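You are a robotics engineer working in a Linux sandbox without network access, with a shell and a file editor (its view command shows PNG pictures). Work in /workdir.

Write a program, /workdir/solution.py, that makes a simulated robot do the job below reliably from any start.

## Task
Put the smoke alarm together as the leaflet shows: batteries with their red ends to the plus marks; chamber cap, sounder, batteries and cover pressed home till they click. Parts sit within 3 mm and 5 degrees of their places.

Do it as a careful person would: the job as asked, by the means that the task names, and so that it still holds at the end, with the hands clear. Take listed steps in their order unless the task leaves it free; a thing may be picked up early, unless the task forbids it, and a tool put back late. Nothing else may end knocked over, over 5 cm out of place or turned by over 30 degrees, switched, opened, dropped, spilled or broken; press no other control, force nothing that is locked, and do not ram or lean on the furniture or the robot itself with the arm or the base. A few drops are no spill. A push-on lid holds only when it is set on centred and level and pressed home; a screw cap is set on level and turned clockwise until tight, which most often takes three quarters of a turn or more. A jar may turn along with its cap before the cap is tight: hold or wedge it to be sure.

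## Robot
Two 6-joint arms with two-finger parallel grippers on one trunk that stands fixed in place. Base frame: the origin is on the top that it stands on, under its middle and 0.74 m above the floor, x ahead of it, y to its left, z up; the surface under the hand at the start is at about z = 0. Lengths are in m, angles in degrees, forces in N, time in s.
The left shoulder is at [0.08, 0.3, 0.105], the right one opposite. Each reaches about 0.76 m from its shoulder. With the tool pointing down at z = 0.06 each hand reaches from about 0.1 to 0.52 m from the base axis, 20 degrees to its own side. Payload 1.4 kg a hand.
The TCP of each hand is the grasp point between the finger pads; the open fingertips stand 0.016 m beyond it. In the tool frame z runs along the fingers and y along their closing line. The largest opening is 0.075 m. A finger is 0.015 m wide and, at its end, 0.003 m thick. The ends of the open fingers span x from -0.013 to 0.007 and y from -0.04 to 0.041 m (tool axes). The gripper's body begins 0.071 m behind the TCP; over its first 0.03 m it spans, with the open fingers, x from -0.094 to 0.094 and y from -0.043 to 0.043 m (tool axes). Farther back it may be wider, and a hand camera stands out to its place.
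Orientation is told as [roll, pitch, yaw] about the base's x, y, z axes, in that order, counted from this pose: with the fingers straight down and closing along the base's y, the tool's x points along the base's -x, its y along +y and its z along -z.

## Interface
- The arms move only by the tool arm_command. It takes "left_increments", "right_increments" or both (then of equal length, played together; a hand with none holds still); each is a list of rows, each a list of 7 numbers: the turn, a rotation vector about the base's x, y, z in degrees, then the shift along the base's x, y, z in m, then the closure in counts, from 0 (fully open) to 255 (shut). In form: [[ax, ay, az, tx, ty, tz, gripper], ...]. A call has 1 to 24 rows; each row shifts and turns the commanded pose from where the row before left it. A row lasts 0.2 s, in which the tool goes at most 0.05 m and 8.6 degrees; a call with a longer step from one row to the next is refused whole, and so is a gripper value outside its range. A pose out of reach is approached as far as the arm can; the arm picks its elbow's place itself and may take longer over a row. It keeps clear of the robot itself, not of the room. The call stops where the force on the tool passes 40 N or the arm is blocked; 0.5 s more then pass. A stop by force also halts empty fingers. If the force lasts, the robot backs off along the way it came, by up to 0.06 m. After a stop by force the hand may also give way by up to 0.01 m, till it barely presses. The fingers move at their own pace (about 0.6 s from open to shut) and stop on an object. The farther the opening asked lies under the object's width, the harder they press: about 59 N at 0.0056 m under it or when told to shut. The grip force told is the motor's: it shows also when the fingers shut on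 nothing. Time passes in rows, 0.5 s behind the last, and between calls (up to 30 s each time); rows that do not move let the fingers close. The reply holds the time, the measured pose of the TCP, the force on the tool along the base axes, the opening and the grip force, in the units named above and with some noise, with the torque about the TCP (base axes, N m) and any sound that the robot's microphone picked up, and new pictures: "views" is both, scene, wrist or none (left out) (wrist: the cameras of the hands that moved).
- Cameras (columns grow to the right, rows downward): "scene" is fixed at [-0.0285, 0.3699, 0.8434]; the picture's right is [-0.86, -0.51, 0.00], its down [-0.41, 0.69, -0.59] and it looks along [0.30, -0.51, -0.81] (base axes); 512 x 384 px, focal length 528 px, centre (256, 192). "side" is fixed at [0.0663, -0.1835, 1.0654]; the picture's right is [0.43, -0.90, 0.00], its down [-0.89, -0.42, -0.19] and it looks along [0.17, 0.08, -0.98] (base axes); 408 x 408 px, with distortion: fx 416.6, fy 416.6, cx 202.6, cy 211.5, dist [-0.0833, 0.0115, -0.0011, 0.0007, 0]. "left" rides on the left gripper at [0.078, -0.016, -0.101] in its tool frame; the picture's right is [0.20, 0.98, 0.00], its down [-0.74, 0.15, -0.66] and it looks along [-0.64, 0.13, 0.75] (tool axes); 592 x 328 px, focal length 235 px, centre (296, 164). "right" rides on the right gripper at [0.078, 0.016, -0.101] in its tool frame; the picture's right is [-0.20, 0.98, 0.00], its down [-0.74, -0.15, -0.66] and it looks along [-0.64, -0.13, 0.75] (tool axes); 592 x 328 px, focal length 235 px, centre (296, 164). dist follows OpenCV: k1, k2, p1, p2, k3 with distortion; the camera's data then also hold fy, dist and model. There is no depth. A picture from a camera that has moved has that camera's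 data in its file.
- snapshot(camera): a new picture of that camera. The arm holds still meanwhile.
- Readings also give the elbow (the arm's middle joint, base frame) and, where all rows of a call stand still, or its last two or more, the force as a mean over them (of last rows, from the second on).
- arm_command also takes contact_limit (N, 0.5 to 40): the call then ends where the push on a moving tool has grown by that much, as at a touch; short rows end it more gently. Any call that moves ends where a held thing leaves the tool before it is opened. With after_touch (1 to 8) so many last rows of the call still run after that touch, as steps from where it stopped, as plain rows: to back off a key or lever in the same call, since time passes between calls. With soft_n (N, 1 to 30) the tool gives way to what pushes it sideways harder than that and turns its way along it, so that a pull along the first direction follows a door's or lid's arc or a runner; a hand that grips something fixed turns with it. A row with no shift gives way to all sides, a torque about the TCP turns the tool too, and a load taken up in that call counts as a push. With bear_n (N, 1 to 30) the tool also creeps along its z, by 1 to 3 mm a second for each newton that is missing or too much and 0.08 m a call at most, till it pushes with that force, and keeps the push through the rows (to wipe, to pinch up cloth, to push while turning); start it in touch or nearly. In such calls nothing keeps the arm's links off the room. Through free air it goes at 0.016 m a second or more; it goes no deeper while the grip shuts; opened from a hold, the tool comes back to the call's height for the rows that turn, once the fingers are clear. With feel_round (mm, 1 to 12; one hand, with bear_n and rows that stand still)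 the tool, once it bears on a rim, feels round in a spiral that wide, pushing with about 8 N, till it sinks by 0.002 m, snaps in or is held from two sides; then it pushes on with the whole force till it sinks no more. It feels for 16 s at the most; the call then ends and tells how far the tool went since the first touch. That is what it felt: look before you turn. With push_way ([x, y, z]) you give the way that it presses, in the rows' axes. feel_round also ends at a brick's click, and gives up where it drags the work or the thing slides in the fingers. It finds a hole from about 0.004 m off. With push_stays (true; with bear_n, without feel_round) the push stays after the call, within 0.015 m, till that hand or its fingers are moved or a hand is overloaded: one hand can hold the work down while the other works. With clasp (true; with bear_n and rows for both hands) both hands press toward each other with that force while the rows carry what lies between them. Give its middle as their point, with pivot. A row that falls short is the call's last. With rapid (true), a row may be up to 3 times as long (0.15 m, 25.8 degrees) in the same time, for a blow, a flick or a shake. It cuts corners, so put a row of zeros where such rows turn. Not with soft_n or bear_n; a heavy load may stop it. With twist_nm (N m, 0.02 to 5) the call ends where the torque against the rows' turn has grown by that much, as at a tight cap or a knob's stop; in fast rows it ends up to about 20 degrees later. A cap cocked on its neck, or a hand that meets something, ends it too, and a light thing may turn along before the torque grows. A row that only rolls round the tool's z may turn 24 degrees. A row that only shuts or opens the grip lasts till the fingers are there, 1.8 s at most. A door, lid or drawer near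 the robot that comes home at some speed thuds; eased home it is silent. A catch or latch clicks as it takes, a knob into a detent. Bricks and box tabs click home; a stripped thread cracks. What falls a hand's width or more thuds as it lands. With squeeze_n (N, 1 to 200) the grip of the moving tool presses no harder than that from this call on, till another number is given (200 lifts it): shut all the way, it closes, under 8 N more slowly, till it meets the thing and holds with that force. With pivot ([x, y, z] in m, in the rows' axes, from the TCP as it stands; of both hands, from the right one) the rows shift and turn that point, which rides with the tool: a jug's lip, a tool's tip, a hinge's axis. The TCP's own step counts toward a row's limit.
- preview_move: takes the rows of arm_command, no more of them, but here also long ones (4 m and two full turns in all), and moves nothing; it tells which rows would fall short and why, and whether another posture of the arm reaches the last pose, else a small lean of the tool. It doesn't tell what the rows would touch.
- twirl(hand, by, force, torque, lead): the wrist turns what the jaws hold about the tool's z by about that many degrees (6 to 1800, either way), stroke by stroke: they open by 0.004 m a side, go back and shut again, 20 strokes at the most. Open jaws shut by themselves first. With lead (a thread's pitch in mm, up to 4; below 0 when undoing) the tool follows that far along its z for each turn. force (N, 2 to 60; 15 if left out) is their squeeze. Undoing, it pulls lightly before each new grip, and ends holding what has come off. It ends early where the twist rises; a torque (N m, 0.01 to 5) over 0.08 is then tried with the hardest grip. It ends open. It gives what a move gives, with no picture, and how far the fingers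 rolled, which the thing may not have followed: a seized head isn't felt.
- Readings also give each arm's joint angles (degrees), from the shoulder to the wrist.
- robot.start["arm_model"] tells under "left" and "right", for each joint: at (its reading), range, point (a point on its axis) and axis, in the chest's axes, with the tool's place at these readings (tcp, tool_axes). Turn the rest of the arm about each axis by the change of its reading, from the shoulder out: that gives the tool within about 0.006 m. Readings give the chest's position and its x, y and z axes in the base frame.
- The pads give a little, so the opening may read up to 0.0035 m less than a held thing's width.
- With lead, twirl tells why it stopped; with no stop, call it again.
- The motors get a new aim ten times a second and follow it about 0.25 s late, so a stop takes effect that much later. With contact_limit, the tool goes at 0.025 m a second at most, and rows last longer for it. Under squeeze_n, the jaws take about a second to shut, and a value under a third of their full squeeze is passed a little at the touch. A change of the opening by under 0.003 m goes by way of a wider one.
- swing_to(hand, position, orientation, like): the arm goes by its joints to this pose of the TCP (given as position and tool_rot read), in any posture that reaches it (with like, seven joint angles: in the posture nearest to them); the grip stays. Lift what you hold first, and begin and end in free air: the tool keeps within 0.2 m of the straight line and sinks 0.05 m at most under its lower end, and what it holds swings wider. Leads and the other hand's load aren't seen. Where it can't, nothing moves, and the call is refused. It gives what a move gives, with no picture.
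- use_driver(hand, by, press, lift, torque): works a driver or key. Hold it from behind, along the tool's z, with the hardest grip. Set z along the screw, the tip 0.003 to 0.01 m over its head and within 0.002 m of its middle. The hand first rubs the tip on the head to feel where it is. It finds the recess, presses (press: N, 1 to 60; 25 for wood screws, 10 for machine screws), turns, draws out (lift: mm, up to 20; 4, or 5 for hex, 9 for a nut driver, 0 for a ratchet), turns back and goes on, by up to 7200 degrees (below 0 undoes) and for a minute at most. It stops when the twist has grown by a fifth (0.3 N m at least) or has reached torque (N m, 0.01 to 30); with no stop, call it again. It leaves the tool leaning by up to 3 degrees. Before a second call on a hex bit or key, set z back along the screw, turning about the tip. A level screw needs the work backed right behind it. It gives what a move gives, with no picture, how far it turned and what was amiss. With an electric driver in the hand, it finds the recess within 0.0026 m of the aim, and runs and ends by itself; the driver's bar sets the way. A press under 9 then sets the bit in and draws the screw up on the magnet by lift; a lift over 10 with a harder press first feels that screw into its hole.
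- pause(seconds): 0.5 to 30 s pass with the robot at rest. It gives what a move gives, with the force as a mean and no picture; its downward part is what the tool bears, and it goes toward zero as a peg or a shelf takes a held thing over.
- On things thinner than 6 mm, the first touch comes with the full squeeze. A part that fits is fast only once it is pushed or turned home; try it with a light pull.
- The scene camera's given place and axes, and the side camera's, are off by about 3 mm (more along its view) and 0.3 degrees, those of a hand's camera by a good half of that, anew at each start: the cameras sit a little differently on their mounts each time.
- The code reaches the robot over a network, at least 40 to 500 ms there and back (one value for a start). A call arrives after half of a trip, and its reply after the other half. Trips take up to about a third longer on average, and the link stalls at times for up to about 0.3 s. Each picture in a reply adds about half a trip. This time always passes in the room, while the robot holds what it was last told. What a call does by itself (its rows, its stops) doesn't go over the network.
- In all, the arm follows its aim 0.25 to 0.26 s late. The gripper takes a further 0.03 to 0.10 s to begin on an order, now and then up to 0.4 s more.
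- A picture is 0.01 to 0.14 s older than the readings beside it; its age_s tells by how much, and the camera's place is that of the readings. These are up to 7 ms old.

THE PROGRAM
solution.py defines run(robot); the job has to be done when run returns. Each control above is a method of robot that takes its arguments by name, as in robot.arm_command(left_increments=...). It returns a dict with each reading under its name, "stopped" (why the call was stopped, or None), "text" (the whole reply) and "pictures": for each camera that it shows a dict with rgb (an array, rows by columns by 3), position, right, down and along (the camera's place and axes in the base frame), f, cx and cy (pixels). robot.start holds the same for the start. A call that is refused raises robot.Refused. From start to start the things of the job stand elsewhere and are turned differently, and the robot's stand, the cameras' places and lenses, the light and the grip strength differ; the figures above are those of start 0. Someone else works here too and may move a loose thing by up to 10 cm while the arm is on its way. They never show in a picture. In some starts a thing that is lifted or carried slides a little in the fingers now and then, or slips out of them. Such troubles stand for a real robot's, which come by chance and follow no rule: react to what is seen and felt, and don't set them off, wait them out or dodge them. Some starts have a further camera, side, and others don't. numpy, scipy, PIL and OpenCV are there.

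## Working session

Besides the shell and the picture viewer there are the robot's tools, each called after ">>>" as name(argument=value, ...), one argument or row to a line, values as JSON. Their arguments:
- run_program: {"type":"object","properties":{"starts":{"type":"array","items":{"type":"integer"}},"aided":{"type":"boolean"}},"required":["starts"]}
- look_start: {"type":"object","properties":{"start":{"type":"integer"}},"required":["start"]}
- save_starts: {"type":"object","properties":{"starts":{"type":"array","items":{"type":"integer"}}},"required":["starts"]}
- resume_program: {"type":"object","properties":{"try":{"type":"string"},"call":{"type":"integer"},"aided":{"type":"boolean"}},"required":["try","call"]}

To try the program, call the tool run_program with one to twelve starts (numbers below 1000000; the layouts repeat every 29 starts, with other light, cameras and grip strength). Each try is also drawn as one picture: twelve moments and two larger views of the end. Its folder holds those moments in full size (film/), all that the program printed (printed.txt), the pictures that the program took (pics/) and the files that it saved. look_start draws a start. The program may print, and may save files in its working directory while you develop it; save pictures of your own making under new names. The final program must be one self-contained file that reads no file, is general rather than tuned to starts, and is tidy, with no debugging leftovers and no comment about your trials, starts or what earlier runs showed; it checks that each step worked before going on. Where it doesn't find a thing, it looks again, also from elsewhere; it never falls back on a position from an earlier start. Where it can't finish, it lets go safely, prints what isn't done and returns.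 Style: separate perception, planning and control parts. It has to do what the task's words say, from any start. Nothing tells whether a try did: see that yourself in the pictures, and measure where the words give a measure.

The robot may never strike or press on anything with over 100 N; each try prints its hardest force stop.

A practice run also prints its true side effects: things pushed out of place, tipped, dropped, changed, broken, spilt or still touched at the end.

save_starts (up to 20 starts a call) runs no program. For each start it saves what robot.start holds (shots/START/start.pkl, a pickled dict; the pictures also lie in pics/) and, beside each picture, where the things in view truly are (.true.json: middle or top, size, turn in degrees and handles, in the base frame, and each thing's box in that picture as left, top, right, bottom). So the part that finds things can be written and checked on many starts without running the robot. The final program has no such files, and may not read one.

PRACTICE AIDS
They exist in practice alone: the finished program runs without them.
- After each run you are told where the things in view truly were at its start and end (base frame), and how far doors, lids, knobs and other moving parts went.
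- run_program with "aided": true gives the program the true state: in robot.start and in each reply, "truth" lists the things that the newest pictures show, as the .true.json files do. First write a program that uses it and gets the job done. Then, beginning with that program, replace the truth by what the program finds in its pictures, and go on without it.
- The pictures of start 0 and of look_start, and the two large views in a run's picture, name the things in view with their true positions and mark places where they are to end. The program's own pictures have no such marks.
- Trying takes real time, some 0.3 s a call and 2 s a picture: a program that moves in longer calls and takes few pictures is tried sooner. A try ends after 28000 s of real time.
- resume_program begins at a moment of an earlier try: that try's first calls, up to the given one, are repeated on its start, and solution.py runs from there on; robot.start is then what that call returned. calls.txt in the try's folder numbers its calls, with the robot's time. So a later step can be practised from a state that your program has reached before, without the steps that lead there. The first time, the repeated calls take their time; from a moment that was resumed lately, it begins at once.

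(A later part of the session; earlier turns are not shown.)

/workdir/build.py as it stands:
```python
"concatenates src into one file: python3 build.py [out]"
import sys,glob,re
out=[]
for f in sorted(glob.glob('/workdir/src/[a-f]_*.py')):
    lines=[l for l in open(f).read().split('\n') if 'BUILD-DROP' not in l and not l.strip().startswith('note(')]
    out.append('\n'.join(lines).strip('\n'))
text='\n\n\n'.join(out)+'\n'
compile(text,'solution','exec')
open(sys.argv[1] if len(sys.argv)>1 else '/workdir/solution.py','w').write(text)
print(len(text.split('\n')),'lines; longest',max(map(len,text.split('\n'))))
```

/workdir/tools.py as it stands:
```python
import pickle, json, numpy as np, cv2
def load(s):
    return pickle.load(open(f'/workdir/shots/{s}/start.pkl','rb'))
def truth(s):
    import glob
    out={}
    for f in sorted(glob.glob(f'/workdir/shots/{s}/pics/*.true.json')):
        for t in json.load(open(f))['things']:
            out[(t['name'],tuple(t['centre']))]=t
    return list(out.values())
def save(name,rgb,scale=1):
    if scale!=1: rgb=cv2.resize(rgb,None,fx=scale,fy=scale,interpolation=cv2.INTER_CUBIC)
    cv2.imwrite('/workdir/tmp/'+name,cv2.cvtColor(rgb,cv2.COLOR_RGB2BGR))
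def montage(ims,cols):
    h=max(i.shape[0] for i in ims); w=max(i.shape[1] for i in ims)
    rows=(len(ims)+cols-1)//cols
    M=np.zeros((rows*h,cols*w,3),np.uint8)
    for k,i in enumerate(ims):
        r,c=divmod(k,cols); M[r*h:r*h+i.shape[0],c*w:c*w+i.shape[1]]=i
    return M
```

```bash
cd /workdir && for f in u1 u2 u5 u6; do echo "== $f"; head -40 $f.py; done; cat src/notes.py | head -80; cat tmp/dev_solution.py; cat runs/063_start494/pics/052_right.json
```

```text
== u1
from devrun import *
class FR: 
    start={}
R=FR()
job,k=restore('048_start471/state_74.pkl',R)
b=job.bench;arm=job.main
it=[i for i in b.items if i.thing is CAP][0]
print(it.T[:3,3],b.leaflet[:3,3],heading(b.leaflet[:3,0]),b.base[:3,3])
it.T=standing(633,400)
for g in CAP.grips:
    tools=it.T@CAP.spins@g.T
    j=arm.solve(tools);jr=joint_room(j)
    row=[]
    for k in range(len(j)):
        if jr[k]>0:
            o=[]
            for rise,lean in ((0,0),(15,6),(58,30)):
                a=leaning(arm,shift(z=rise)@tools[k],lean)
                o.append('%d/%d'%(b.clearance(arm,np.nan_to_num(a),48,NO_LOAD,it),joint_room(a)))
            row.append('%d:'%(15*k)+','.join(o))
    print('cost',g.cost,*row)
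o=pickle.load(open('runs/049_start471/o.pkl','rb'))
ims=[np.asarray(o[1]['pictures']['left']['rgb']),np.asarray(o[2]['pictures']['scene']['rgb']),np.asarray(o[4]['pictures']['side']['rgb'])]
H=420
cv2.imwrite('tmp/a.png',np.hstack([cv2.resize(i,(int(i.shape[1]*H/i.shape[0]),H)) for i in ims])[...,::-1])
== u2
"how often has a moved part no pick at all: u2.py half"
from devrun import *
BO=pickle.load(open('tmp/boards.pkl','rb'))
class FR:
    def __init__(s,d): s.start=d
def bench_of(s):
    R=FR(load(s));b=Bench([Arm(R,n) for n in SIDES]);b.base,b.leaflet=BO[s]
    tr=truth(s)+(truth(s+29) if s+29<40 else [])
    tr=list({(t['name'],tuple(np.round(t['centre'],2))):t for t in tr}.values())
    for t in tr:
        th=ALL.get(t['name'])
        it=next((i for i in b.items if i.thing is th and i.T is None),None)
        if it: it.T=tpose(t)
    for a in b.arms:
        a.home=a.solve(shift(*shoulder(a.side)[:2])@turn(Z,a.side*-15)@shift(170-44,0,130)@DOWN)
    return b
def cases(b,s,n):
    rng=np.random.default_rng(s)
    for it in b.items[:8]:
        T0=it.T
        if T0 is None: continue
        for k in range(n):
            for _ in range(50):
                a=rng.uniform(0,360);d=rng.uniform(40,100)
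                T=standing(*(T0[:2,3]+d*turn(Z,a)[:2,0]),heading(T0[:3,0])+rng.uniform(-20,20))
                pts=apply(T,it.thing.corners);loc=apply(inv(b.base),pts)
                if min(so.clearance(pts).min() for so in b.solids(it)+ROBOT_FEET+[b.easel()])>10 and loc[:,0].min()>-370 and loc[:,0].max()<400 and np.abs(loc[:,1]).max()<580: break
            else: continue
            it.T=T;yield it;it.T=T0
        it.T=None
def any_pick(b,it):
    for arm in sorted(b.arms,key=lambda a:norm(shoulder(a.side)-it.T[:3,3])):
        for g in sorted(it.thing.grips,key=lambda g:g.cost):
            if best_spin(b,arm,it,it.T,g,(10,))[0]>-np.inf: return True
if __name__=='__main__':
    tot=0;bad=[]
    for s in range(int(sys.argv[1]),29,2):
        b=bench_of(s)
        for it in cases(b,s,10):
            tot+=1
== u5
from devrun import *
from PIL import Image
ims=[]
for f in ['runs/057_start480/pics/049_left','runs/057_start480/pics/052_left',sorted(glob.glob('runs/059_start480/pics/*left.png'))[-1][:-4]]:
    j=json.load(open(f+'.json'));j['rgb']=np.array(Image.open(f+'.png').convert('RGB'))
    for a,b in (('position','pos'),('along','forward'),('f','fx')):
        if a not in j and b in j: j[a]=j[b]
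    v=View(j);tool=v.T@inv(nominal_mount(-1));v=v.behind(placed(hand_solids(55),tool))
    T,sh=locate(v,CIRCUIT,standing(568,76,182),15)
    T,sh=fit([v],CIRCUIT,T,(8,8,8,4,4,4))
    g=apply(inv(T)@tool,(3,0,16));print(f[-20:],'share %.2f'%sh,'tips in board',g,'tool z',(inv(T)@tool)[:3,2],'board',T[:3,3],'tool',tool[:3,3])
    ims.append(overlay(v,[(CIRCUIT,T)],3,(210,20,390,200)))
save('a.png',np.hstack(ims))
== u6
import sys
sys.path.insert(0,'/workdir/'+sys.argv[1]);import f_job
from u2 import *
for s in (1,12,17):
    b=bench_of(s);main=min(b.arms,key=lambda a:norm(shoulder(a.side)-b.base[:3,3]));o=[]
    for it,(part,host,place) in zip(b.items,STEPS):
        seat=b.seat(host,place)
        if it.T is not None:
            p=plan_next(b,main,it,seat)
            if p is None or p.merit<8: o.append((part.name,it.T[:2,3],p and (p.final,round(p.merit,1),p.grip.cost),[len(plan_picks(b,a,it,it.T,2)) for a in b.arms]))
        it.T,it.fitted=seat,True
    print(sys.argv[1],s,o,main.name,b.base[:2,3],b.leaflet[:2,3])
"dev only: lines with note( are dropped by build.py"
HOOK=[None]
def note(*a):
    if HOOK[0]: HOOK[0](*a)
import sys,os; sys.path.insert(0,'/workdir')
from devrun import *
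import f_job
def run(robot):
    s=int(os.getcwd().split('start')[-1])
    if 200<=s<300: f_job.find_base=lambda views: None
    drive(robot,None,('side',) if 100<=s<200 else ())
{"position": [0.2703, -0.1796, 0.1725], "right": [-0.7489, 0.6625, 0.0137], "down": [0.5089, 0.5616, 0.6523], "along": [0.4245, 0.4955, -0.7577], "f": 235.2, "cx": 296.0, "cy": 164.0, "age_s": 0.042}
```

```bash
cd /workdir && cat > solution.py <<'E'
def run(robot):
    s=robot.start
    d=robot.snapshot(camera='right')
    print({k:v for k,v in s.items() if k in('right_position','right_tool_rot','right_opening','right_wrist_force')})
    for t in d.get('truth',[]):
        if 'circuit' in t['name'] or 'base' in t['name']: print(t)
E
```

```text
(no output)
```

>>> resume_program(
  try="063_start494",
  call=101,
  aided=true,
)

```text
start 494: the program ran to its end; ended at 142 s after 1 calls; force stops 0; side effects: al board is still touched; picture: runs/064_start494/film.png
truly, at the start (base frame, m): circuit board middle [0.107, 0.13, 0.013], turned -162.0 degrees; insect screen middle [0.387, 0.087, 0.005], turned 6.0 degrees; red test plunger middle [0.335, 0.31, 0.022], turned -160.0 degrees; chamber cap middle [0.291, 0.112, 0.006], turned -147.0 degrees; sounder middle [0.081, -0.018, 0.008], turned 119.0 degrees; blue battery middle [0.438, -0.081, 0.007], turned -172.0 degrees; blue battery middle [0.135, -0.186, 0.007], turned 51.0 degrees; alarm cover middle [0.494, -0.33, 0.027], turned -163.0 degrees; battery rest middle [0.265, -0.275, 0.006], turned -90.0 degrees; leaflet middle [0.617, -0.011, 0.133], turned -90.0 degrees
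truly, at the end (base frame, m): circuit board middle [0.317, -0.089, 0.048], turned -80.0 degrees; insect screen middle [0.387, 0.087, 0.005], turned 6.0 degrees; red test plunger middle [0.335, 0.31, 0.022], turned -160.0 degrees; chamber cap middle [0.291, 0.112, 0.006], turned -147.0 degrees; sounder middle [0.081, -0.018, 0.008], turned 119.0 degrees; blue battery middle [0.438, -0.081, 0.007], turned -172.0 degrees; blue battery middle [0.135, -0.186, 0.007], turned 51.0 degrees; alarm cover middle [0.494, -0.33, 0.027], turned -163.0 degrees; battery rest middle [0.265, -0.275, 0.006], turned -90.0 degrees; leaflet middle [0.617, -0.011, 0.133], turned -90.0 degrees
{'right_position': [0.3231, -0.1211, 0.0679], 'right_tool_rot': [0.7, -1.0, 60.0], 'right_wrist_force': [1.9, 0.5, 4.2], 'right_opening': 0.0293}
{'name': 'circuit board', 'centre': [0.317, -0.089, 0.048], 'size': [0.106, 0.042, 0.026], 'yaw': -80.0, 'tilt': 2, 'foot_top_z': [0.034, 0.062]}
```

>>> resume_program(
  try="063_start494",
  call=49,
  aided=true,
)

```text
start 494: the program ran to its end; ended at 83 s after 1 calls; force stops 0; side effects: al board is still touched; picture: runs/065_start494/film.png
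truly, at the start (base frame, m): circuit board middle [0.107, 0.13, 0.013], turned -162.0 degrees; insect screen middle [0.387, 0.087, 0.005], turned 6.0 degrees; red test plunger middle [0.335, 0.31, 0.022], turned -160.0 degrees; chamber cap middle [0.291, 0.112, 0.006], turned -147.0 degrees; sounder middle [0.081, -0.018, 0.008], turned 119.0 degrees; blue battery middle [0.438, -0.081, 0.007], turned -172.0 degrees; blue battery middle [0.135, -0.186, 0.007], turned 51.0 degrees; alarm cover middle [0.494, -0.33, 0.027], turned -163.0 degrees; battery rest middle [0.265, -0.275, 0.006], turned -90.0 degrees; leaflet middle [0.617, -0.011, 0.133], turned -90.0 degrees
truly, at the end (base frame, m): circuit board middle [0.315, -0.09, 0.048], turned -81.0 degrees; insect screen middle [0.387, 0.087, 0.005], turned 6.0 degrees; red test plunger middle [0.335, 0.31, 0.022], turned -160.0 degrees; chamber cap middle [0.291, 0.112, 0.006], turned -147.0 degrees; sounder middle [0.081, -0.018, 0.008], turned 119.0 degrees; blue battery middle [0.438, -0.081, 0.007], turned -172.0 degrees; blue battery middle [0.135, -0.186, 0.007], turned 51.0 degrees; alarm cover middle [0.494, -0.33, 0.027], turned -163.0 degrees; battery rest middle [0.265, -0.275, 0.006], turned -90.0 degrees; leaflet middle [0.617, -0.011, 0.133], turned -90.0 degrees
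{'right_position': [0.3215, -0.1223, 0.0708], 'right_tool_rot': [0.8, -0.2, 59.9], 'right_wrist_force': [2.6, 1.5, 1.7], 'right_opening': 0.0294}
{'name': 'circuit board', 'centre': [0.315, -0.09, 0.048], 'size': [0.106, 0.042, 0.026], 'yaw': -81.0, 'tilt': 7, 'foot_top_z': [0.03, 0.067]}
```

>>> resume_program(
  try="063_start494",
  call=186,
  aided=true,
)

```text
start 494: the program ran to its end; ended at 265 s after 1 calls; force stops 0; side effects: none; picture: runs/066_start494/film.png
truly, at the start (base frame, m): circuit board middle [0.107, 0.13, 0.013], turned -162.0 degrees; insect screen middle [0.387, 0.087, 0.005], turned 6.0 degrees; red test plunger middle [0.335, 0.31, 0.022], turned -160.0 degrees; chamber cap middle [0.291, 0.112, 0.006], turned -147.0 degrees; sounder middle [0.081, -0.018, 0.008], turned 119.0 degrees; blue battery middle [0.438, -0.081, 0.007], turned -172.0 degrees; blue battery middle [0.135, -0.186, 0.007], turned 51.0 degrees; alarm cover middle [0.494, -0.33, 0.027], turned -163.0 degrees; battery rest middle [0.265, -0.275, 0.006], turned -90.0 degrees; leaflet middle [0.617, -0.011, 0.133], turned -90.0 degrees
truly, at the end (base frame, m): circuit board middle [0.32, -0.091, 0.043], turned -90.0 degrees; insect screen middle [0.32, -0.123, 0.042], turned 127.0 degrees; red test plunger middle [0.335, 0.31, 0.022], turned -160.0 degrees; chamber cap middle [0.291, 0.112, 0.006], turned -147.0 degrees; sounder middle [0.081, -0.018, 0.008], turned 119.0 degrees; blue battery middle [0.438, -0.081, 0.007], turned -172.0 degrees; blue battery middle [0.135, -0.186, 0.007], turned 51.0 degrees; alarm cover middle [0.494, -0.33, 0.027], turned -163.0 degrees; battery rest middle [0.265, -0.275, 0.006],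 turned -90.0 degrees; leaflet middle [0.617, -0.011, 0.133], turned -90.0 degrees
{'right_position': [0.323, -0.121, 0.0619], 'right_tool_rot': [1.3, 1.8, 60.3], 'right_wrist_force': [-0.6, -0.1, 0.4], 'right_opening': 0.0455}
{'name': 'circuit board', 'centre': [0.32, -0.091, 0.043], 'size': [0.106, 0.042, 0.026], 'yaw': -90.0, 'tilt': 0, 'foot_top_z': [0.03, 0.056]}
```

```bash
cd /workdir && python3 build.py && cat src/c_perception.py
```

```text
2069 lines; longest 131
from b_things import *  # BUILD-DROP


# =============================================================================
# Perception
# =============================================================================

# Colours as log red/green, log blue/green and log brightness, taken relative to the
# table's: the middle and the spread of each.
COLOURS = {
    "table": ((0, 0, -0.1), (0.04, 0.04, 0.35)),
    "wood": ((0.11, -0.3, 0.15), (0.06, 0.12, 0.35)),
    "white": ((-0.16, 0.08, 0.72), (0.05, 0.05, 0.25)),
    "cream": ((-0.08, -0.14, 0.45), (0.045, 0.08, 0.4)),
    "dark": ((-0.16, 0.1, -0.65), (0.055, 0.055, 0.5)),
    "green": ((-0.7, -0.28, -0.1), (0.25, 0.15, 0.4)),
    "blue": ((-0.5, 0.6, 0), (0.22, 0.2, 0.45)),
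    "red": ((0.85, 0.02, -0.3), (0.35, 0.17, 0.55)),
}
TABLE_TINT = np.array([0.2, -0.14, 4.5])
PALETTE = list(COLOURS) + ["glint"]


class View:
    """A picture, the pose of its camera, and the solids known to stand in its way."""

    def __init__(self, picture, T=None, blockers=()):
        self.picture, self.rgb = picture, np.asarray(picture["rgb"], np.float32)
        self.focal = np.array([picture["f"], picture.get("fy", picture["f"])])
        self.centre = np.array([picture["cx"], picture["cy"]]) - 0.5
        self.distortion = picture.get("dist")
        if T is None:
            axes = np.c_[picture["right"], picture["down"], picture["along"]]
            T = pose(Rotation.from_matrix(axes).as_matrix(), 1000 * np.array(picture["position"]))
        self.T, self.blockers = T, list(blockers)

    @property
    def eye(self):
        return self.T[:3, 3]

    def project(self, points):
        local = apply(inv(self.T), points)
        flat = np.where(local[..., 2:] > 10, local[..., :2] / np.maximum(local[..., 2:], 10), 5.0)
        if self.distortion is not None:
            k1, k2, p1, p2, k3 = self.distortion
            x, y, r2 = flat[..., :1], flat[..., 1:], np.minimum((flat ** 2).sum(-1, keepdims=True), 2)
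            flat = (flat * (1 + r2 * (k1 + r2 * (k2 + r2 * k3)) + 2 * (p1 * y + p2 * x)) + r2 * (p2, p1))
        return flat * self.focal + self.centre

    def rays(self, pixels):
        flat = (np.asarray(pixels, float) - self.centre) / self.focal
        if self.distortion is not None:
            flat = cv2.undistortPoints(flat[:, None], np.eye(3), np.array(self.distortion, float))[:, 0]
        return np.c_[flat, np.ones(len(flat))] @ self.T[:3, :3].T

    def behind(self, solids):
        """The same view with more in its way."""
        return View(self.picture, self.T, self.blockers + list(solids))

    def seen_from(self, T):
        """The same view, with the camera and what is in its way moved to where it truly was."""
        return View(self.picture, T, placed(self.blockers, T @ inv(self.T)))

    def doubt(self, point):
        """How far off a place on the table may be when it is told from this view."""
        return 2 + 0.008 * norm(self.eye - point) ** 2 / self.eye[Z]

    def inside(self, pixels, border=0):
        return ((pixels >= border) & (pixels < np.array(self.rgb.shape[1::-1]) - 1 - border)).all(-1)

    def pick(self, image, points):
        """The values of an image of this view at the points; zero outside it."""
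        pixels = self.project(points)
        column, row = np.moveaxis(np.clip(pixels + 0.5, 0, np.array(image.shape[1::-1]) - 1).astype(int), -1, 0)
        return image[row, column] * self.inside(pixels)[..., None]

    def sees(self, points, margin=1.5):
        return self.inside(self.project(points), 3) & ~hidden(self.eye, points, self.blockers, margin)

    def tints(self):
        r, g, b = np.log(self.rgb + 6).transpose(2, 0, 1)
        return np.dstack([r - g, b - g, (r + g + b) / 3])

    @cached_property
    def table_tint(self):
        """The tint of the table: the one that, with the wood and the greys that go with it, accounts for most of the picture."""
        tints = self.tints()[::6, ::6].reshape(-1, 3)

        def likeness(middles, spread):
            return np.exp(-(((tints - middles[..., None, :]) / spread) ** 2).sum(-1))

        casts = np.mgrid[-0.24:0.25:0.04, -0.24:0.25:0.04, 0.1:1].reshape(3, -1).T
        table, wood, grey = (likeness(TABLE_TINT + casts + COLOURS[name][0], (0.05, 0.06, depth)).mean(1) ** 0.5
                             for name, depth in (("table", 0.5), ("wood", 0.5), ("white", 9)))
        mode = TABLE_TINT + casts[np.argmax((table + 0.7 * wood + 0.7 * grey) * np.exp(-2 * norm(casts, axis=1) ** 2))]
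        for _ in range(5):
            weights = likeness(mode, (0.05, 0.05, 0.3)) * likeness(TABLE_TINT, (9, 9, 0.6))
            mode = (weights @ tints + mode) / (weights.sum() + 1)
        return mode

    @cached_property
    def balanced(self):
        """The picture without its camera's colour cast."""
        red, blue, _ = TABLE_TINT - self.table_tint
        return self.rgb * np.exp([red, 0, blue], dtype=np.float32)

    @cached_property
    def colours(self):
        """For each pixel, the chance of each colour of the palette; a glint is a thin light line."""
        tints = self.tints() - self.table_tint.astype(np.float32)
        odds = np.dstack([(1 + (((tints - middle) / spread) ** 2).sum(-1) / 4) ** -4
                          for middle, spread in np.array(list(COLOURS.values()), np.float32)])
        chances = odds / (odds.sum(-1, keepdims=True) + 1e-3)
        ridges = cv2.morphologyEx(cv2.GaussianBlur(tints[..., 2] + tints[..., 1], None, 0.6), cv2.MORPH_TOPHAT, np.ones((13, 13)))
        return np.dstack([chances, np.clip(ridges / 0.3 - 0.3, 0, 1) * (1 - chances[..., 0])])

    @cached_property
    def open(self):
        """1 for each pixel that no blocker covers, else 0."""
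        return self.uncovered(self.blockers)

    def uncovered(self, solids):
        mask = np.ones(self.rgb.shape[:2], np.uint8)
        for solid in solids:
            corners = apply(inv(self.T), solid.corners)
            ahead, behind = corners[corners[:, Z] > 20], corners[corners[:, Z] <= 20, None]
            cuts = behind + (ahead - behind) * (20 - behind[..., Z:]) / (ahead - behind)[..., Z:]
            if len(ahead):
                pixels = self.project(apply(self.T, np.vstack([ahead, *cuts])))
                cv2.fillConvexPoly(mask, cv2.convexHull(pixels.round().astype(np.int32)), 0)
        return mask.astype(np.float32)


def scattered(low, high, count):
    """Points spread evenly over a rectangle."""
    return low + np.subtract(high, low) * (np.arange(1, count + 1)[:, None] * (0.7549, 0.5698) % 1)


def patches(view, thing, T, count):
    """Points of the thing that show a known colour and points just outside its silhouette.

    Returns them in the thing's frame with a weight for each colour of the palette; the
    weighted chances of those colours add up to 1 where the thing shows perfectly.
    """
    back = inv(T)
    eye = apply(back, view.eye)
    pixel = norm(eye) / view.focal[0]
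    rim = pixel + max(0.16 * thing.radius, 5.0, 3 * pixel)
    pixels = view.project(apply(T, thing.corners))
    rays = view.rays(scattered(pixels.min(0) - 1.2 * rim / pixel, pixels.max(0) + 1.2 * rim / pixel, count))
    ends = eye + 4 * norm(eye) * rays @ back[:3, :3].T
    depths, blur, fringe = (np.array([solid.entry(eye, ends, margin) for solid in thing.solids]) for margin in (0, pixel, rim))
    depth, shown = depths.min(0), np.array([str(solid.colour) for solid in thing.solids])[depths.argmin(0)]
    hit = np.isfinite(depth)
    around = np.isfinite(fringe.min(0)) & ~np.isfinite(blur.min(0))
    level = (thing.corners.mean(0) - eye) @ (ends - eye).T / ((ends - eye) ** 2).sum(1)
    points = eye + (ends - eye) * np.where(hit, depth, level)[:, None]
    weights = np.zeros((len(points), len(PALETTE)), np.float32)
    for colour in set(shown[hit]) & set(PALETTE):
        mine = hit & (shown == colour)
        weights[mine, PALETTE.index(colour)] = mine.sum() ** -0.5
    weights /= max(weights.sum(), 1e-6)
    weights[around] = -weights.sum(0) / max(around.sum(), 1)
    used = weights.any(1)
    return points[used], weights[used]


class Matcher:
    """Rates how well the colours of a view agree with a thing near a given pose.

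    With a lone weight, that much of the rating asks for bare table all round the thing.
    """

    def __init__(self, view, thing, T, lone=0.0, count=520):
        self.view = view
        self.points, weights = patches(view, thing, T, count)
        self.shares = np.c_[np.maximum(weights, 0).sum(1), np.maximum(-weights, 0).sum(1)]
        weights[:, 0] += lone * self.shares[:, 1]
        used = np.flatnonzero(weights.any(0))
        self.weights, self.lone = weights[:, used], lone
        self.image = np.dstack([view.colours[..., used] * view.open[..., None], view.open])

    def rating(self, poses):
        """The rating of each pose, and the share of the thing that is in sight there."""
        values = self.view.pick(self.image, apply(poses, self.points))
        agreement = np.einsum("...pc,pc->...p", values[..., :-1], self.weights) @ (self.shares > 0)
        seen = values[..., -1] @ self.shares
        return (agreement / np.maximum(seen, 0.2)).sum(-1) - self.lone, seen.min(-1)


def search(rate, T, spread, rounds=8, count=240, seed=0):
    """The best rated pose about T, by drawing ever closer round the best draws."""
    random = np.random.default_rng(seed)
    middle, scatter = np.zeros(6), np.diag(np.square(spread, dtype=float))
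    for turn_number in range(rounds):
        steps = random.multivariate_normal(middle, scatter, count * (4 if turn_number == 0 else 1))
        merit = rate(nudged(T, steps)) - 0.004 * ((steps / np.maximum(spread, 1e-6)) ** 2).sum(1)
        best = steps[np.argsort(-merit)[:count // 10]]
        middle, scatter = best.mean(0), 0.25 * scatter + np.cov(best.T)
    T = nudged(T, middle)
    return T, float(rate(T))


def find_edges(view, outline, reach):
    """For samples of edges in the view's frame: the normals and the pixels where the edges are."""
    pixels = view.project(outline[:, :3])
    along = view.project(outline[:, :3] + 0.1 * outline[:, 3:6]) - pixels
    along /= norm(along, axis=1, keepdims=True) + 1e-9
    normals = along[:, ::-1] * (-1, 1)
    across = view.project(outline[:, :3] + 0.1 * outline[:, 6:9]) - pixels
    normals *= np.where((across * normals).sum(1) < 0, -1, 1)[:, None]
    half = max(3, int(reach))
    offsets = np.arange(-4 * reach - half - 1, 4 * reach + half + 1.01) / 4
    profile = 0
    for aside in (-1, 0, 1):
        grid = ((pixels + aside * along)[:, None] + offsets[:, None] * normals[:, None]).astype(np.float32)
        profile = profile + cv2.remap(view.balanced, grid, None, cv2.INTER_CUBIC, borderMode=cv2.BORDER_REPLICATE) / 3
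    rise, offsets, change = profile[:, 2 * half:] - profile[:, :-2 * half], offsets[half:-half], outline[:, 9:]
    strength = np.where(change.any(1)[:, None], np.einsum("nsc,nc->ns", rise, change), norm(rise, axis=2) / 1.7)
    peak = (strength * np.exp(-0.5 * (offsets / reach) ** 2))[:, 1:-1].argmax(1) + 1
    before, top, after = (strength[np.arange(len(peak)), peak + k] for k in (-1, 0, 1))
    offset = offsets[peak] + 0.25 * np.clip((before - after) / (2 * (before - 2 * top + after) - 1e-6), -1, 1)
    found = (top > 4) & (np.abs(offset) < reach - 0.3)
    return found, normals, pixels + offset[:, None] * normals


def visible_outline(view, thing, T):
    eye = apply(inv(T), view.eye)
    outline = thing.outline(eye)
    return outline[~hidden(eye, outline[:, :3], thing.solids, -0.6) & view.sees(apply(T, outline[:, :3]))]


def fit(views, thing, guess, spread, reaches=(6, 4, 2.5, 2), start=None, axes=np.eye(3)):
    """The pose that lays the thing's outline on the edges in the views, and the share that it meets.

    The spread tells how far the pose may lie from the guess, along and about the axes.
    """
    T, share = guess if start is None else start, 0.0
    stiffness = np.kron(np.eye(2), axes) / np.square(spread) @ np.kron(np.eye(2), axes.T)
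    probes = np.vstack([np.zeros(6), 0.01 * np.eye(6)])
    for reach in reaches:
        matches, total = [], 0
        for view in views:
            outline = visible_outline(view, thing, T)
            if len(outline):
                found, normals, pixels = find_edges(view, moved(outline, T), reach)
                matches.append((view, outline[found, :3], normals[found], pixels[found]))
                total += len(outline)
        if total < 12:
            return T, 0.0
        for _ in range(5):
            misses = np.hstack([((view.project(apply(nudged(T, probes), points)) - pixels) * normals).sum(-1)
                                for view, points, normals, pixels in matches])
            slopes = (misses[1:] - misses[0]) / 0.01
            weighted = slopes / (1 + (5 * misses[0] / reach) ** 2) / (0.3 * reach) ** 2
            T = nudged(T, -np.linalg.solve(weighted @ slopes.T + stiffness,
                                           weighted @ misses[0] + stiffness @ gap(guess, T)))
        share = (np.abs(misses[0]) < 0.7).sum() / total
    return T, share


def sight(view, thing, T, doubt):
    """The camera's pose as told by a fixed thing at T in its picture, or None."""
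    spread = np.array([1, 1, 1, 0.4, 0.4, 0.4]) * doubt
    seen, share = fit([view], thing, T, spread, (8, 5, 3, 2, 2))
    for seed in range(3):
        if share < 0.75:
            start, _ = search(joint_rating([view], thing, T), T, doubt * np.array([1, 1, 0.6, 0.15, 0.15, 0.2]), seed=seed)
            seen, share = max((seen, share), fit([view], thing, T, spread, (14, 10, 7, 5, 3, 2, 2), start),
                              key=lambda result: result[1])
    return T @ inv(seen) @ view.T if share > 0.65 else None


def joint_rating(views, thing, T):
    """A rating of poses near T over all views, each counting as far as it shows the thing."""
    matchers = [Matcher(view, thing, T) for view in views]

    def rate(poses):
        ratings, shares = np.moveaxis([matcher.rating(poses) for matcher in matchers], 1, 0)
        return (ratings * shares).sum(0) / np.maximum(shares.sum(0), 0.7)

    return rate


def print_rating(views):
    """A rating of poses of the leaflet: how well its light and dark fields go with the brightness seen."""
    points = np.vstack([scattered((x0, y0), (x1, y1), 24) for x0, x1, y0, y1, _ in PRINT])
    points = np.maximum(apply(SHEET, np.c_[points, np.zeros(len(points))]), (-999, -999, 0))
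    shades = np.repeat([field[-1] for field in PRINT], 24)
    maps = [np.dstack([np.clip(view.tints()[..., 2] - view.table_tint[2], -0.1, 1), view.open]) for view in views]

    def rate(poses):
        total, in_sight = 0, 0
        for view, levels in zip(views, maps):
            light, seen = np.moveaxis(view.pick(levels, apply(poses, points)), -1, 0)
            count = seen.sum(-1, keepdims=True) + 1e-6
            a, b = (seen * (each - (seen * each).sum(-1, keepdims=True) / count) for each in (light, shades))
            total += (a * b).sum(-1) / np.sqrt(((a * a).sum(-1) + 0.5) * ((b * b).sum(-1) + 20)) * seen.mean(-1)
            in_sight += seen.mean(-1)
        return total / np.maximum(in_sight, 0.5)

    return rate


def sweep(rate, frame, xs, ys, yaws):
    """The best rated pose among those standing on a grid in the frame."""
    x, y, yaw = (axis.ravel() for axis in np.meshgrid(xs, ys, yaws))
    poses = frame @ standing(x, y, yaw)
    return poses[np.argmax(np.concatenate([rate(batch) for batch in np.array_split(poses, len(poses) // 1000 + 1)]))]


def guess_base(views):
    """The pose on the table at which the colours of the views suit the base best."""
    ray = views[0].T[:3, Z]
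    middle = np.clip((views[0].eye - ray * views[0].eye[Z] / min(ray[Z], -0.3))[:2], (200, -350), (450, 350))
    T = sweep(joint_rating(views, BASE, standing(*middle)), np.eye(4),
              np.arange(120, 521, 20), np.arange(-440, 441, 20), np.arange(-75, 91, 15))
    return search(joint_rating(views, BASE, T), T, (15, 15, 0, 0, 0, 6), 6, 100)[0]


def find_base(views):
    """The pose of the base as views of one fixed camera show it, or None."""
    guess = guess_base(views)
    T, share = best_fit(fit(views, BASE, guess, (12, 12, 0.01, 0.01, 0.01, 5), (5, 3, 2, 2), guess @ turn(Z, yaw))
                        for yaw in (0, -4, 4, -8, 8))
    return T if share > 0.45 else None


def glimpse_base(view):
    """The rough pose of the base as the camera of an uncalibrated hand shows it, or None."""
    for guess in guess_base([view]) @ turn(Z, np.array([0, -20, 20, -40, 40])):
        camera = sight(view, BASE, guess, 25)
        if camera is not None and view.seen_from(camera).sees(apply(guess, ring_points(BAY_X, RIM, 12))).mean() > 0.3:
            return upright(view.T @ inv(camera) @ guess)


def find_leaflet(views, base):
    rate = print_rating(views)
    T = sweep(rate, base, np.arange(200, 361, 10), np.arange(-240, 241, 12), np.arange(-24, 25, 4))
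    T, rating = search(rate, T, (10, 10, 0, 0, 0, 4), 6, 100)
    return fit(views, LEAFLET, T, (4, 4, 0.01, 0.01, 0.01, 2), (4, 3, 2))[0] if rating > 0.6 else None


def blobs(view, thing, base, count):
    """Places where the view shows a patch of the thing's main colour and size amid bare table."""
    colour, size, height, _ = HALLMARKS[thing]
    x, y = np.mgrid[-380:421:4, -600:601:4]
    places = apply(base, np.dstack([x, y, np.full(x.shape, height)]))
    chances = np.dstack([view.colours[..., PALETTE.index(colour)], 1 - view.colours[..., 0]])
    levels = view.pick(chances * view.open[..., None], places)
    inner, outer = (cv2.GaussianBlur(levels, None, width * size) for width in (0.15, 0.45))
    response = (inner[..., 0] - outer[..., 0]) * (1 - outer[..., 1]) ** 2
    peaks = (response == cv2.dilate(response, np.ones((size // 2 + 3,) * 2))) & (response > 0.02)
    return places[peaks][np.argsort(-response[peaks])[:count], :2]


def right_way_round(view, thing, T):
    """The pose of a thing; that of a battery is turned end for end if its red band shows on the other side."""
    if thing is not BATTERY:
        return T
    poses = np.array([T, T @ END_FOR_END])
    bands = apply(poses, np.c_[scattered((-4, -25), (4, -12), 40), np.full(40, 13)])
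    here, there = (np.mean(view.pick(view.colours, band)[:, PALETTE.index("red")] * view.sees(band)) for band in bands)
    return poses[int(there > here + 0.3)]


def examine(view, thing, place):
    """The best pose of a thing that stands near the place, and its rating."""
    size, trials = HALLMARKS[thing][1], []
    steps = np.linspace(-0.8, 0.8, 9 if thing.round else 7) * size
    for yaw in [0] if thing.round else range(0, 360, 60):
        rate = lone_rating(view, thing, standing(*place, yaw), 200)
        T = sweep(rate, standing(*place, yaw), steps, steps, [0] if thing.round else (-20, 0, 20))
        trials.append((rate(T), T))
    T = right_way_round(view, thing, max(trials, key=lambda trial: trial[0])[1])
    return search(lone_rating(view, thing, T), T, (0.2 * size, 0.2 * size, 0, 0, 0, 10 * (not thing.round)), 4, 40)


def lone_rating(view, thing, T, count=520):
    """A rating of poses near T for a thing that lies by itself on the table."""
    matcher = Matcher(view, thing, T, 0.6, count)

    def rate(poses):
        rating, seen = matcher.rating(poses)
        return rating - np.maximum(0.7 - seen, 0)

    return rate


def find_things(view, base, wanted):
    """Those of the wanted things that a view shows, each with its pose and rating.

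    What has been found is masked in the view for the things that follow.
    """
    found = []
    for thing in filter(wanted.count, HALLMARKS):
        trials = [examine(view, thing, place) for place in blobs(view, thing, base, 10 if thing is SCREEN else 4)]
        for T, rating in sorted(trials, key=lambda trial: -trial[1]):
            kept = [U for other, U, _ in found if other is thing]
            if rating > HALLMARKS[thing][3] and len(kept) < wanted.count(thing) and all(distance(T, U) > 28 for U in kept):
                found.append((thing, T, rating))
                view.open = view.open * cv2.erode(view.uncovered(placed(thing.solids, T)), np.ones((3, 3)))
    return found


def best_fit(fits):
    return max(fits, key=lambda result: result[1])


def refit(view, thing, calm, spread, axes, least=0.7, gain=0.12):
    """A fit that may stray by the spread from a calm one, if that is clearly better; else the calm one."""
    T, share = calm
    if share + gain > 1:
        return calm
    steps = np.random.default_rng(0).normal(size=(10, 6)) * spread @ np.kron(np.eye(2), axes.T)
    loose = best_fit(fit([view], thing, T, spread, (8, 5, 3, 2, 2), nudged(T, 0.7 * step), axes) for step in steps)
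    return loose if loose[1] > max(share + gain, least) else calm


def locate(view, part, T, doubt):
    """The pose of a part that stands near T, and the share of its outline that the view bears out.

    While the doubt is great, the share is zero where the colours are not the part's, as with a battery the other way round.
    """
    start, depths, spin = T, (0,), 0.01 if part.round else doubt
    if doubt > 2:
        start, _ = search(joint_rating([view], part, T), T, (doubt, doubt, 0.3 * doubt, 0, 0, 0.5 * spin))
        depths = (0, -5, 5, -10, 10)
    spread = (doubt + 2, doubt + 2, min(doubt, 6) + 1, 0.5, 0.5, spin)
    ray = (start[:3, 3] - view.eye) / norm(start[:3, 3] - view.eye)
    calm = best_fit(fit([view], part, T, spread, (5, 3, 2, 2), shift(*ray * depth) @ start) for depth in depths)
    T, share = refit(view, part, calm, (3, 3, 3, 7, 0.3, 2), T[:3, :3]) if part is BATTERY else calm
    T = right_way_round(view, part, T)
    return T, share * (doubt < 5 or joint_rating([view], part, T)(T) > 0.38)


def locate_held(view, part, T):
    """The same for a part in the fingers, with the view and the poses in the tool's frame.

    A slide across the line of sight shows plainly; one along it takes much better proof.
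    """
    spin = 0.01 if part.round else 1.5
    calm = fit([view], part.in_hand, T, (1.5, 1.5, 0.5, 0.3, 1, spin))
    across = refit(view, part.in_hand, calm, (4, 1, 0.5, 0.3, 1.5, spin), turn(Y, -33)[:3, :3])
    return refit(view, part.in_hand, across, (4, 1, 4, 0.3, 7, spin), np.eye(3), 0.85, 0.25)


def locate_seated(view, part, seat):
    """The same for a part that has been let go at its seat."""
    spread, reaches = ((0.7, 0.7, 1.5, 0.5, 0.5, 0.1), (4, 3, 2)) if part is SCREEN else ((2, 2, 2, 1, 1, 1), (6, 4, 2.5, 2))
    return fit([view], part.in_place, seat, spread, reaches)
```

```bash
cd /workdir && cat devrun.py; cat dv.py | head -80
```

```text
"dev: logging proxy + truth helpers (truth is used for logging only)"
import sys;sys.path.insert(0,'/workdir/src');sys.path.insert(0,'/workdir')
from dv import *
from f_job import *
import traceback
LOG=[]
TXT=open('dev.txt','w')
def say(*a): print(*a,file=TXT,flush=True)
class Proxy:
    def __init__(s,r,drop=()):
        s.r=r;s.start=dict(r.start);s.Refused=r.Refused;s.last=r.start;s.n=0;s.truth=r.start.get('truth');s.t=0
        s.start['pictures']={k:v for k,v in (r.start.get('pictures') or {}).items() if k not in drop}
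    def __getattr__(s,name):
        def f(**k):
            s.n+=1
            d=getattr(s.r,name)(**k);s.t=d.get('t',s.t)
            if d.get('truth'): s.truth=d['truth']
            ex=[l for l in d['text'].split('\n') if l.strip() and not l.startswith(('left_','right_','chest','t:','stops so far')) and 'joints allow' not in l]
            if name!='snapshot' and (ex or d['stopped']) and not d['text'].startswith('every'): say('   !',s.n,name,d.get('stopped'),ex)
            return d
        return f
def dump(): pickle.dump(LOG,open('log.pkl','wb'))
import notes
ALL=dict(NAMES);ALL['battery rest']=BATTERY_REST
def hook(R,job):
    def near(th,T):
        c=[t for t in (R.truth or []) if ALL.get(t['name']) is th]
        return min(c,key=lambda t:norm(1000*np.array(t['centre'])-T[:3,3])) if c else None
    def tr(th,T):
        t=near(th,T)
        return 'true %s yaw %s tilt %s span %s'%(apply(inv(job.bench.base),1000*np.array(t['centre'])).round(1),t['yaw'],t['tilt'],np.round(1000*np.array(t['foot_top_z']))) if t else ''
    def stock():
        o=[]
        for it in job.bench.items:
            if it.fitted: continue
            nm=it.thing.name.split()[-1]
            if it.T is None: o.append(nm+':None');continue
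            t=near(it.thing,it.T)
            e='%d'%norm(1000*np.array(t['centre'][:2])-it.T[:2,3]) if t else '?'
            if t and not it.thing.round and it.thing is not BATTERY_REST: e+='/%d'%wrapped(t['yaw']+90-heading(it.T[:3,0]))
            o.append('%s:%s(t%.1f,d%.0f)'%(nm,e,it.trust,it.doubt))
        t=[t for t in (R.truth or []) if t['name']=='leaflet']
        L=job.bench.leaflet
        o.append('leaflet:'+('None' if L is None else '%d'%norm(1000*np.array(t[0]['centre'][:2])-L[:2,3]) if t else '?'))
        return ' '.join(o)
    def keep(tag,name,v,T,**k): LOG.append(dict(tag=tag,name=name,pic=v.picture,C=v.T,blockers=[(s.corners.astype(np.float32),s.planes.astype(np.float32)) for s in v.blockers],T=T,n=R.n,base=job.bench.base,fitted=[(i.thing.name,i.T) for i in job.bench.fitted()],truth=R.truth,**k))
    def f(tag,*a):
        if tag=='look':
            it,v,T,sh=a;say(R.n,'look',it.thing.name,gap(it.T,T),'%.2f'%sh,tr(it.thing,T) if it.fitted else '');keep(tag,it.thing.name,v,T,guess=it.T,share=sh,seated=it.fitted)
        elif tag=='hold':
            arm,v,T,sh=a;say(R.n,' hold',gap(arm.held,T),'%.2f'%sh,'at',T[:3,3],'open %.1f'%arm.opening,tr(arm.item.thing,arm.tool@T));keep(tag,arm.item.thing.name,v,T,guess=arm.held,mount=arm.mount,opening=arm.opening,share=sh)
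        elif tag=='bearings':
            arm,v,C=a;say(R.n,' bearings',None if C is None else gap(arm.tool,C@inv(arm.mount)));keep(tag,arm.item and arm.item.thing.name,v,C)
        elif tag=='stock':
            say(R.n,'stock',a[0],stock())
            for v in a[1:]: keep('stock',a[0],v,None)
        elif tag=='barred':
            if a[0]: say(R.n,'barred',a[0])
        elif tag=='plan':
            p=a[0];B=inv(job.bench.base);say(R.n,'t=%.0f cpu=%.0f'%(R.t,time.process_time()),'PLAN',p.arm.name,p.item.thing.name,'final' if p.final else 'RELAY','from',apply(B,p.start[:3,3]).round(),'to',apply(B,p.goal[:3,3]).round(),'merit %.1f open %d tips'%(p.merit,p.opening),p.grip.tips,'cost',p.grip.cost)
        elif len(a)==2 and isinstance(a[0],Arm):
            arm,goal=a;B=inv(job.bench.base);P=B@arm.tool@arm.held;G=B@goal;say(R.n,'  ',tag,gap(G,P),'F',arm.force)
        else: say(R.n,tag,*a)
    notes.HOOK[0]=f
import b_things,io
THINGS={k:v for k,v in vars(b_things).items() if isinstance(v,Thing)}
def checkpoint(job,R,extra=None):
    class P(pickle.Pickler):
        def persistent_id(s,o):
            if o is R: return 'R'
            if isinstance(o,Thing): return next((k for k,v in THINGS.items() if v is o),None)
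    for a in job.bench.arms: a.pictures=None
    P(open(f'state_{R.n}.pkl','wb')).dump((job,extra,list(R.start['pictures'])));say('checkpoint',R.n)
def restore(path,R):
    class U(pickle.Unpickler):
        def persistent_load(s,k): return R if k=='R' else THINGS[k]
    job,extra,cams=U(open('/workdir/runs/'+path,'rb')).load()
    R.n=int(path.split('_')[-1][:-4]);R.start['pictures']=dict.fromkeys(cams);return job,extra
def report(job,R):
    t=R.snapshot(camera='scene').get('truth') or []
    say('TRUE',*['%s%s y%d t%d z%s;'%(x['name'].split()[-1],apply(inv(job.bench.base),1000*np.array(x['centre'])).round(),x['yaw'],x['tilt'],np.round(1000*np.array(x['foot_top_z']))) for x in t if x['name'] in NAMES and norm(1000*np.array(x['centre'])[:2]-job.bench.base[:2,3])<80])
def drive(robot,resume=None,drop=()):
    R=Proxy(robot,drop);job=None
    try:
        if resume: job,k0=restore(resume,R);hook(R,job)
        else: job=Job(R);hook(R,job);k0=0;job.prepare()
        for k,st in list(enumerate(STEPS))[k0:]:
            k==7 and report(job,R);checkpoint(job,R,k);say('=====',st[0].name);job.install(*st)
        say('DONE')
    except Exception: say(traceback.format_exc());print('FAILED',traceback.format_exc().splitlines()[-1])
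    try: job.finish();report(job,R);say('END calls',R.n,'t',R.t,'cpu',time.process_time())
    except Exception: say(traceback.format_exc())
    finally: dump()
"dev helpers"
import sys;sys.path.insert(0,'/workdir/src');sys.path.insert(0,'/workdir')
import pickle,json,time,glob
from c_perception import *
from tools import *
np.set_printoptions(precision=2,suppress=True,linewidth=200)
def readq(d,h):
    T=pose(Rotation.from_euler('xyz',d[h+'_tool_rot'],degrees=True).as_matrix()@DOWN[:3,:3],1000*np.array(d[h+'_position']))
    return inverse(SIDES[h],T)
def overlay(view,items,s=3,box=None,pad=20,gamma=.75):
    im=cv2.resize((255*(view.rgb/255)**gamma).astype(np.uint8),None,fx=s,fy=s,interpolation=cv2.INTER_CUBIC);U=[]
    for th,T in items:
        o=visible_outline(view,th,T)
        if not len(o): continue
        uv=view.project(apply(T,o[:,:3]));U.append(uv)
        f,n,px=find_edges(view,moved(o,T),2);ok=f&(np.abs(((px-uv)*n).sum(1))<.7)
        for p,k in zip((uv+.5)*s-.5,ok): cv2.circle(im,(int(p[0]*16),int(p[1]*16)),16,(0,255,255) if k else (255,0,255),-1,cv2.LINE_AA,4)
    if box=='auto' and U:
        u=U[0];box=np.r_[np.maximum(u.min(0)-pad,0),u.max(0)+pad].astype(int)
    if box is not None and not isinstance(box,str): im=im[box[1]*s:box[3]*s,box[0]*s:box[2]*s]
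    return im
NAMES={'circuit board':CIRCUIT,'insect screen':SCREEN,'chamber cap':CAP,'sounder':SOUNDER,'red test plunger':PLUNGER,'blue battery':BATTERY,'alarm cover':COVER}
def tpose(t):
    c=1000*np.array(t['centre']);return standing(c[0],c[1],t['yaw']+90,max(0,c[2]-500*t['size'][2]) if c[2]-500*t['size'][2]>2 else 0)
def tboard(tr):
    r=[t for t in tr if t['name']=='battery rest'][0]
    return standing(1000*r['centre'][0],1000*r['centre'][1],r['yaw']+90)@shift(56,185)
def bundle(groups,make,par,free,reaches=(4,3,2,2,2,2),sig=3.):
    """groups: list of dict(views,T,T0,spread,[arg]); make(par,arg)->Thing"""
    par=dict(par);p0=dict(par);probes=np.vstack([np.zeros(6),0.01*np.eye(6)])
    for reach in reaches:
        H=np.eye(len(free))/sig**2;g=np.array([par[k]-p0[k] for k in free])/sig**2;R=[]
        ths={}
        def mk(k,arg):
            if (k,arg) not in ths:
                p=dict(par)
                if k: p[k]+=.01
                ths[k,arg]=make(p,arg)
            return ths[k,arg]
        for G in groups:
            th=mk(None,G.get('arg'));G['T'],G['share']=fit(G['views'],th,G['T0'],G['spread'],(reach,),G['T']);T=G['T']
            A=[];B=[];r=[]
            for v in G['views']:
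                eye=apply(inv(T),v.eye);o=th.outline(eye);vis=~hidden(eye,o[:,:3],th.solids,-.6)&v.sees(apply(T,o[:,:3]))
                if not vis.any(): continue
                f,n,px=find_edges(v,moved(o,T),reach);f&=vis
                res=lambda TT,oo:((v.project(apply(TT,oo[f,:3]))-px[f])*n[f]).sum(-1)
                m=res(nudged(T,probes),o);r.append(m[0]);B.append((m[1:]-m[0])/.01)
                a=[]
                for k in free:
                    oo=mk(k,G.get('arg')).outline(eye);a.append((res(T,oo)-m[0])/.01 if len(oo)==len(o) else 0*m[0])
                A.append(np.array(a))
            if not r: continue
            A,B,r=np.hstack(A),np.hstack(B),np.hstack(r);w=1/(1+(5*r/reach)**2)/(.3*reach)**2;R.append(r)
            S=np.diag(1/np.square(G['spread']));K=inv((B*w)@B.T+S);AB=(A*w)@B.T
            H+=(A*w)@A.T-AB@K@AB.T;g+=(A*w)@r-AB@K@((B*w)@r+S@gap(G['T0'],T))
        d=-np.linalg.solve(H,g)
        for k,x in zip(free,d): par[k]+=x
        print(reach,'med',np.median(np.abs(np.hstack(R))).round(3),'share',np.mean([G['share'] for G in groups]).round(2))
    print(', '.join(f'{k}={par[k]:.2f}({s:.2f})' for k,s in zip(free,np.sqrt(np.diag(inv(H))))))
    return par
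```

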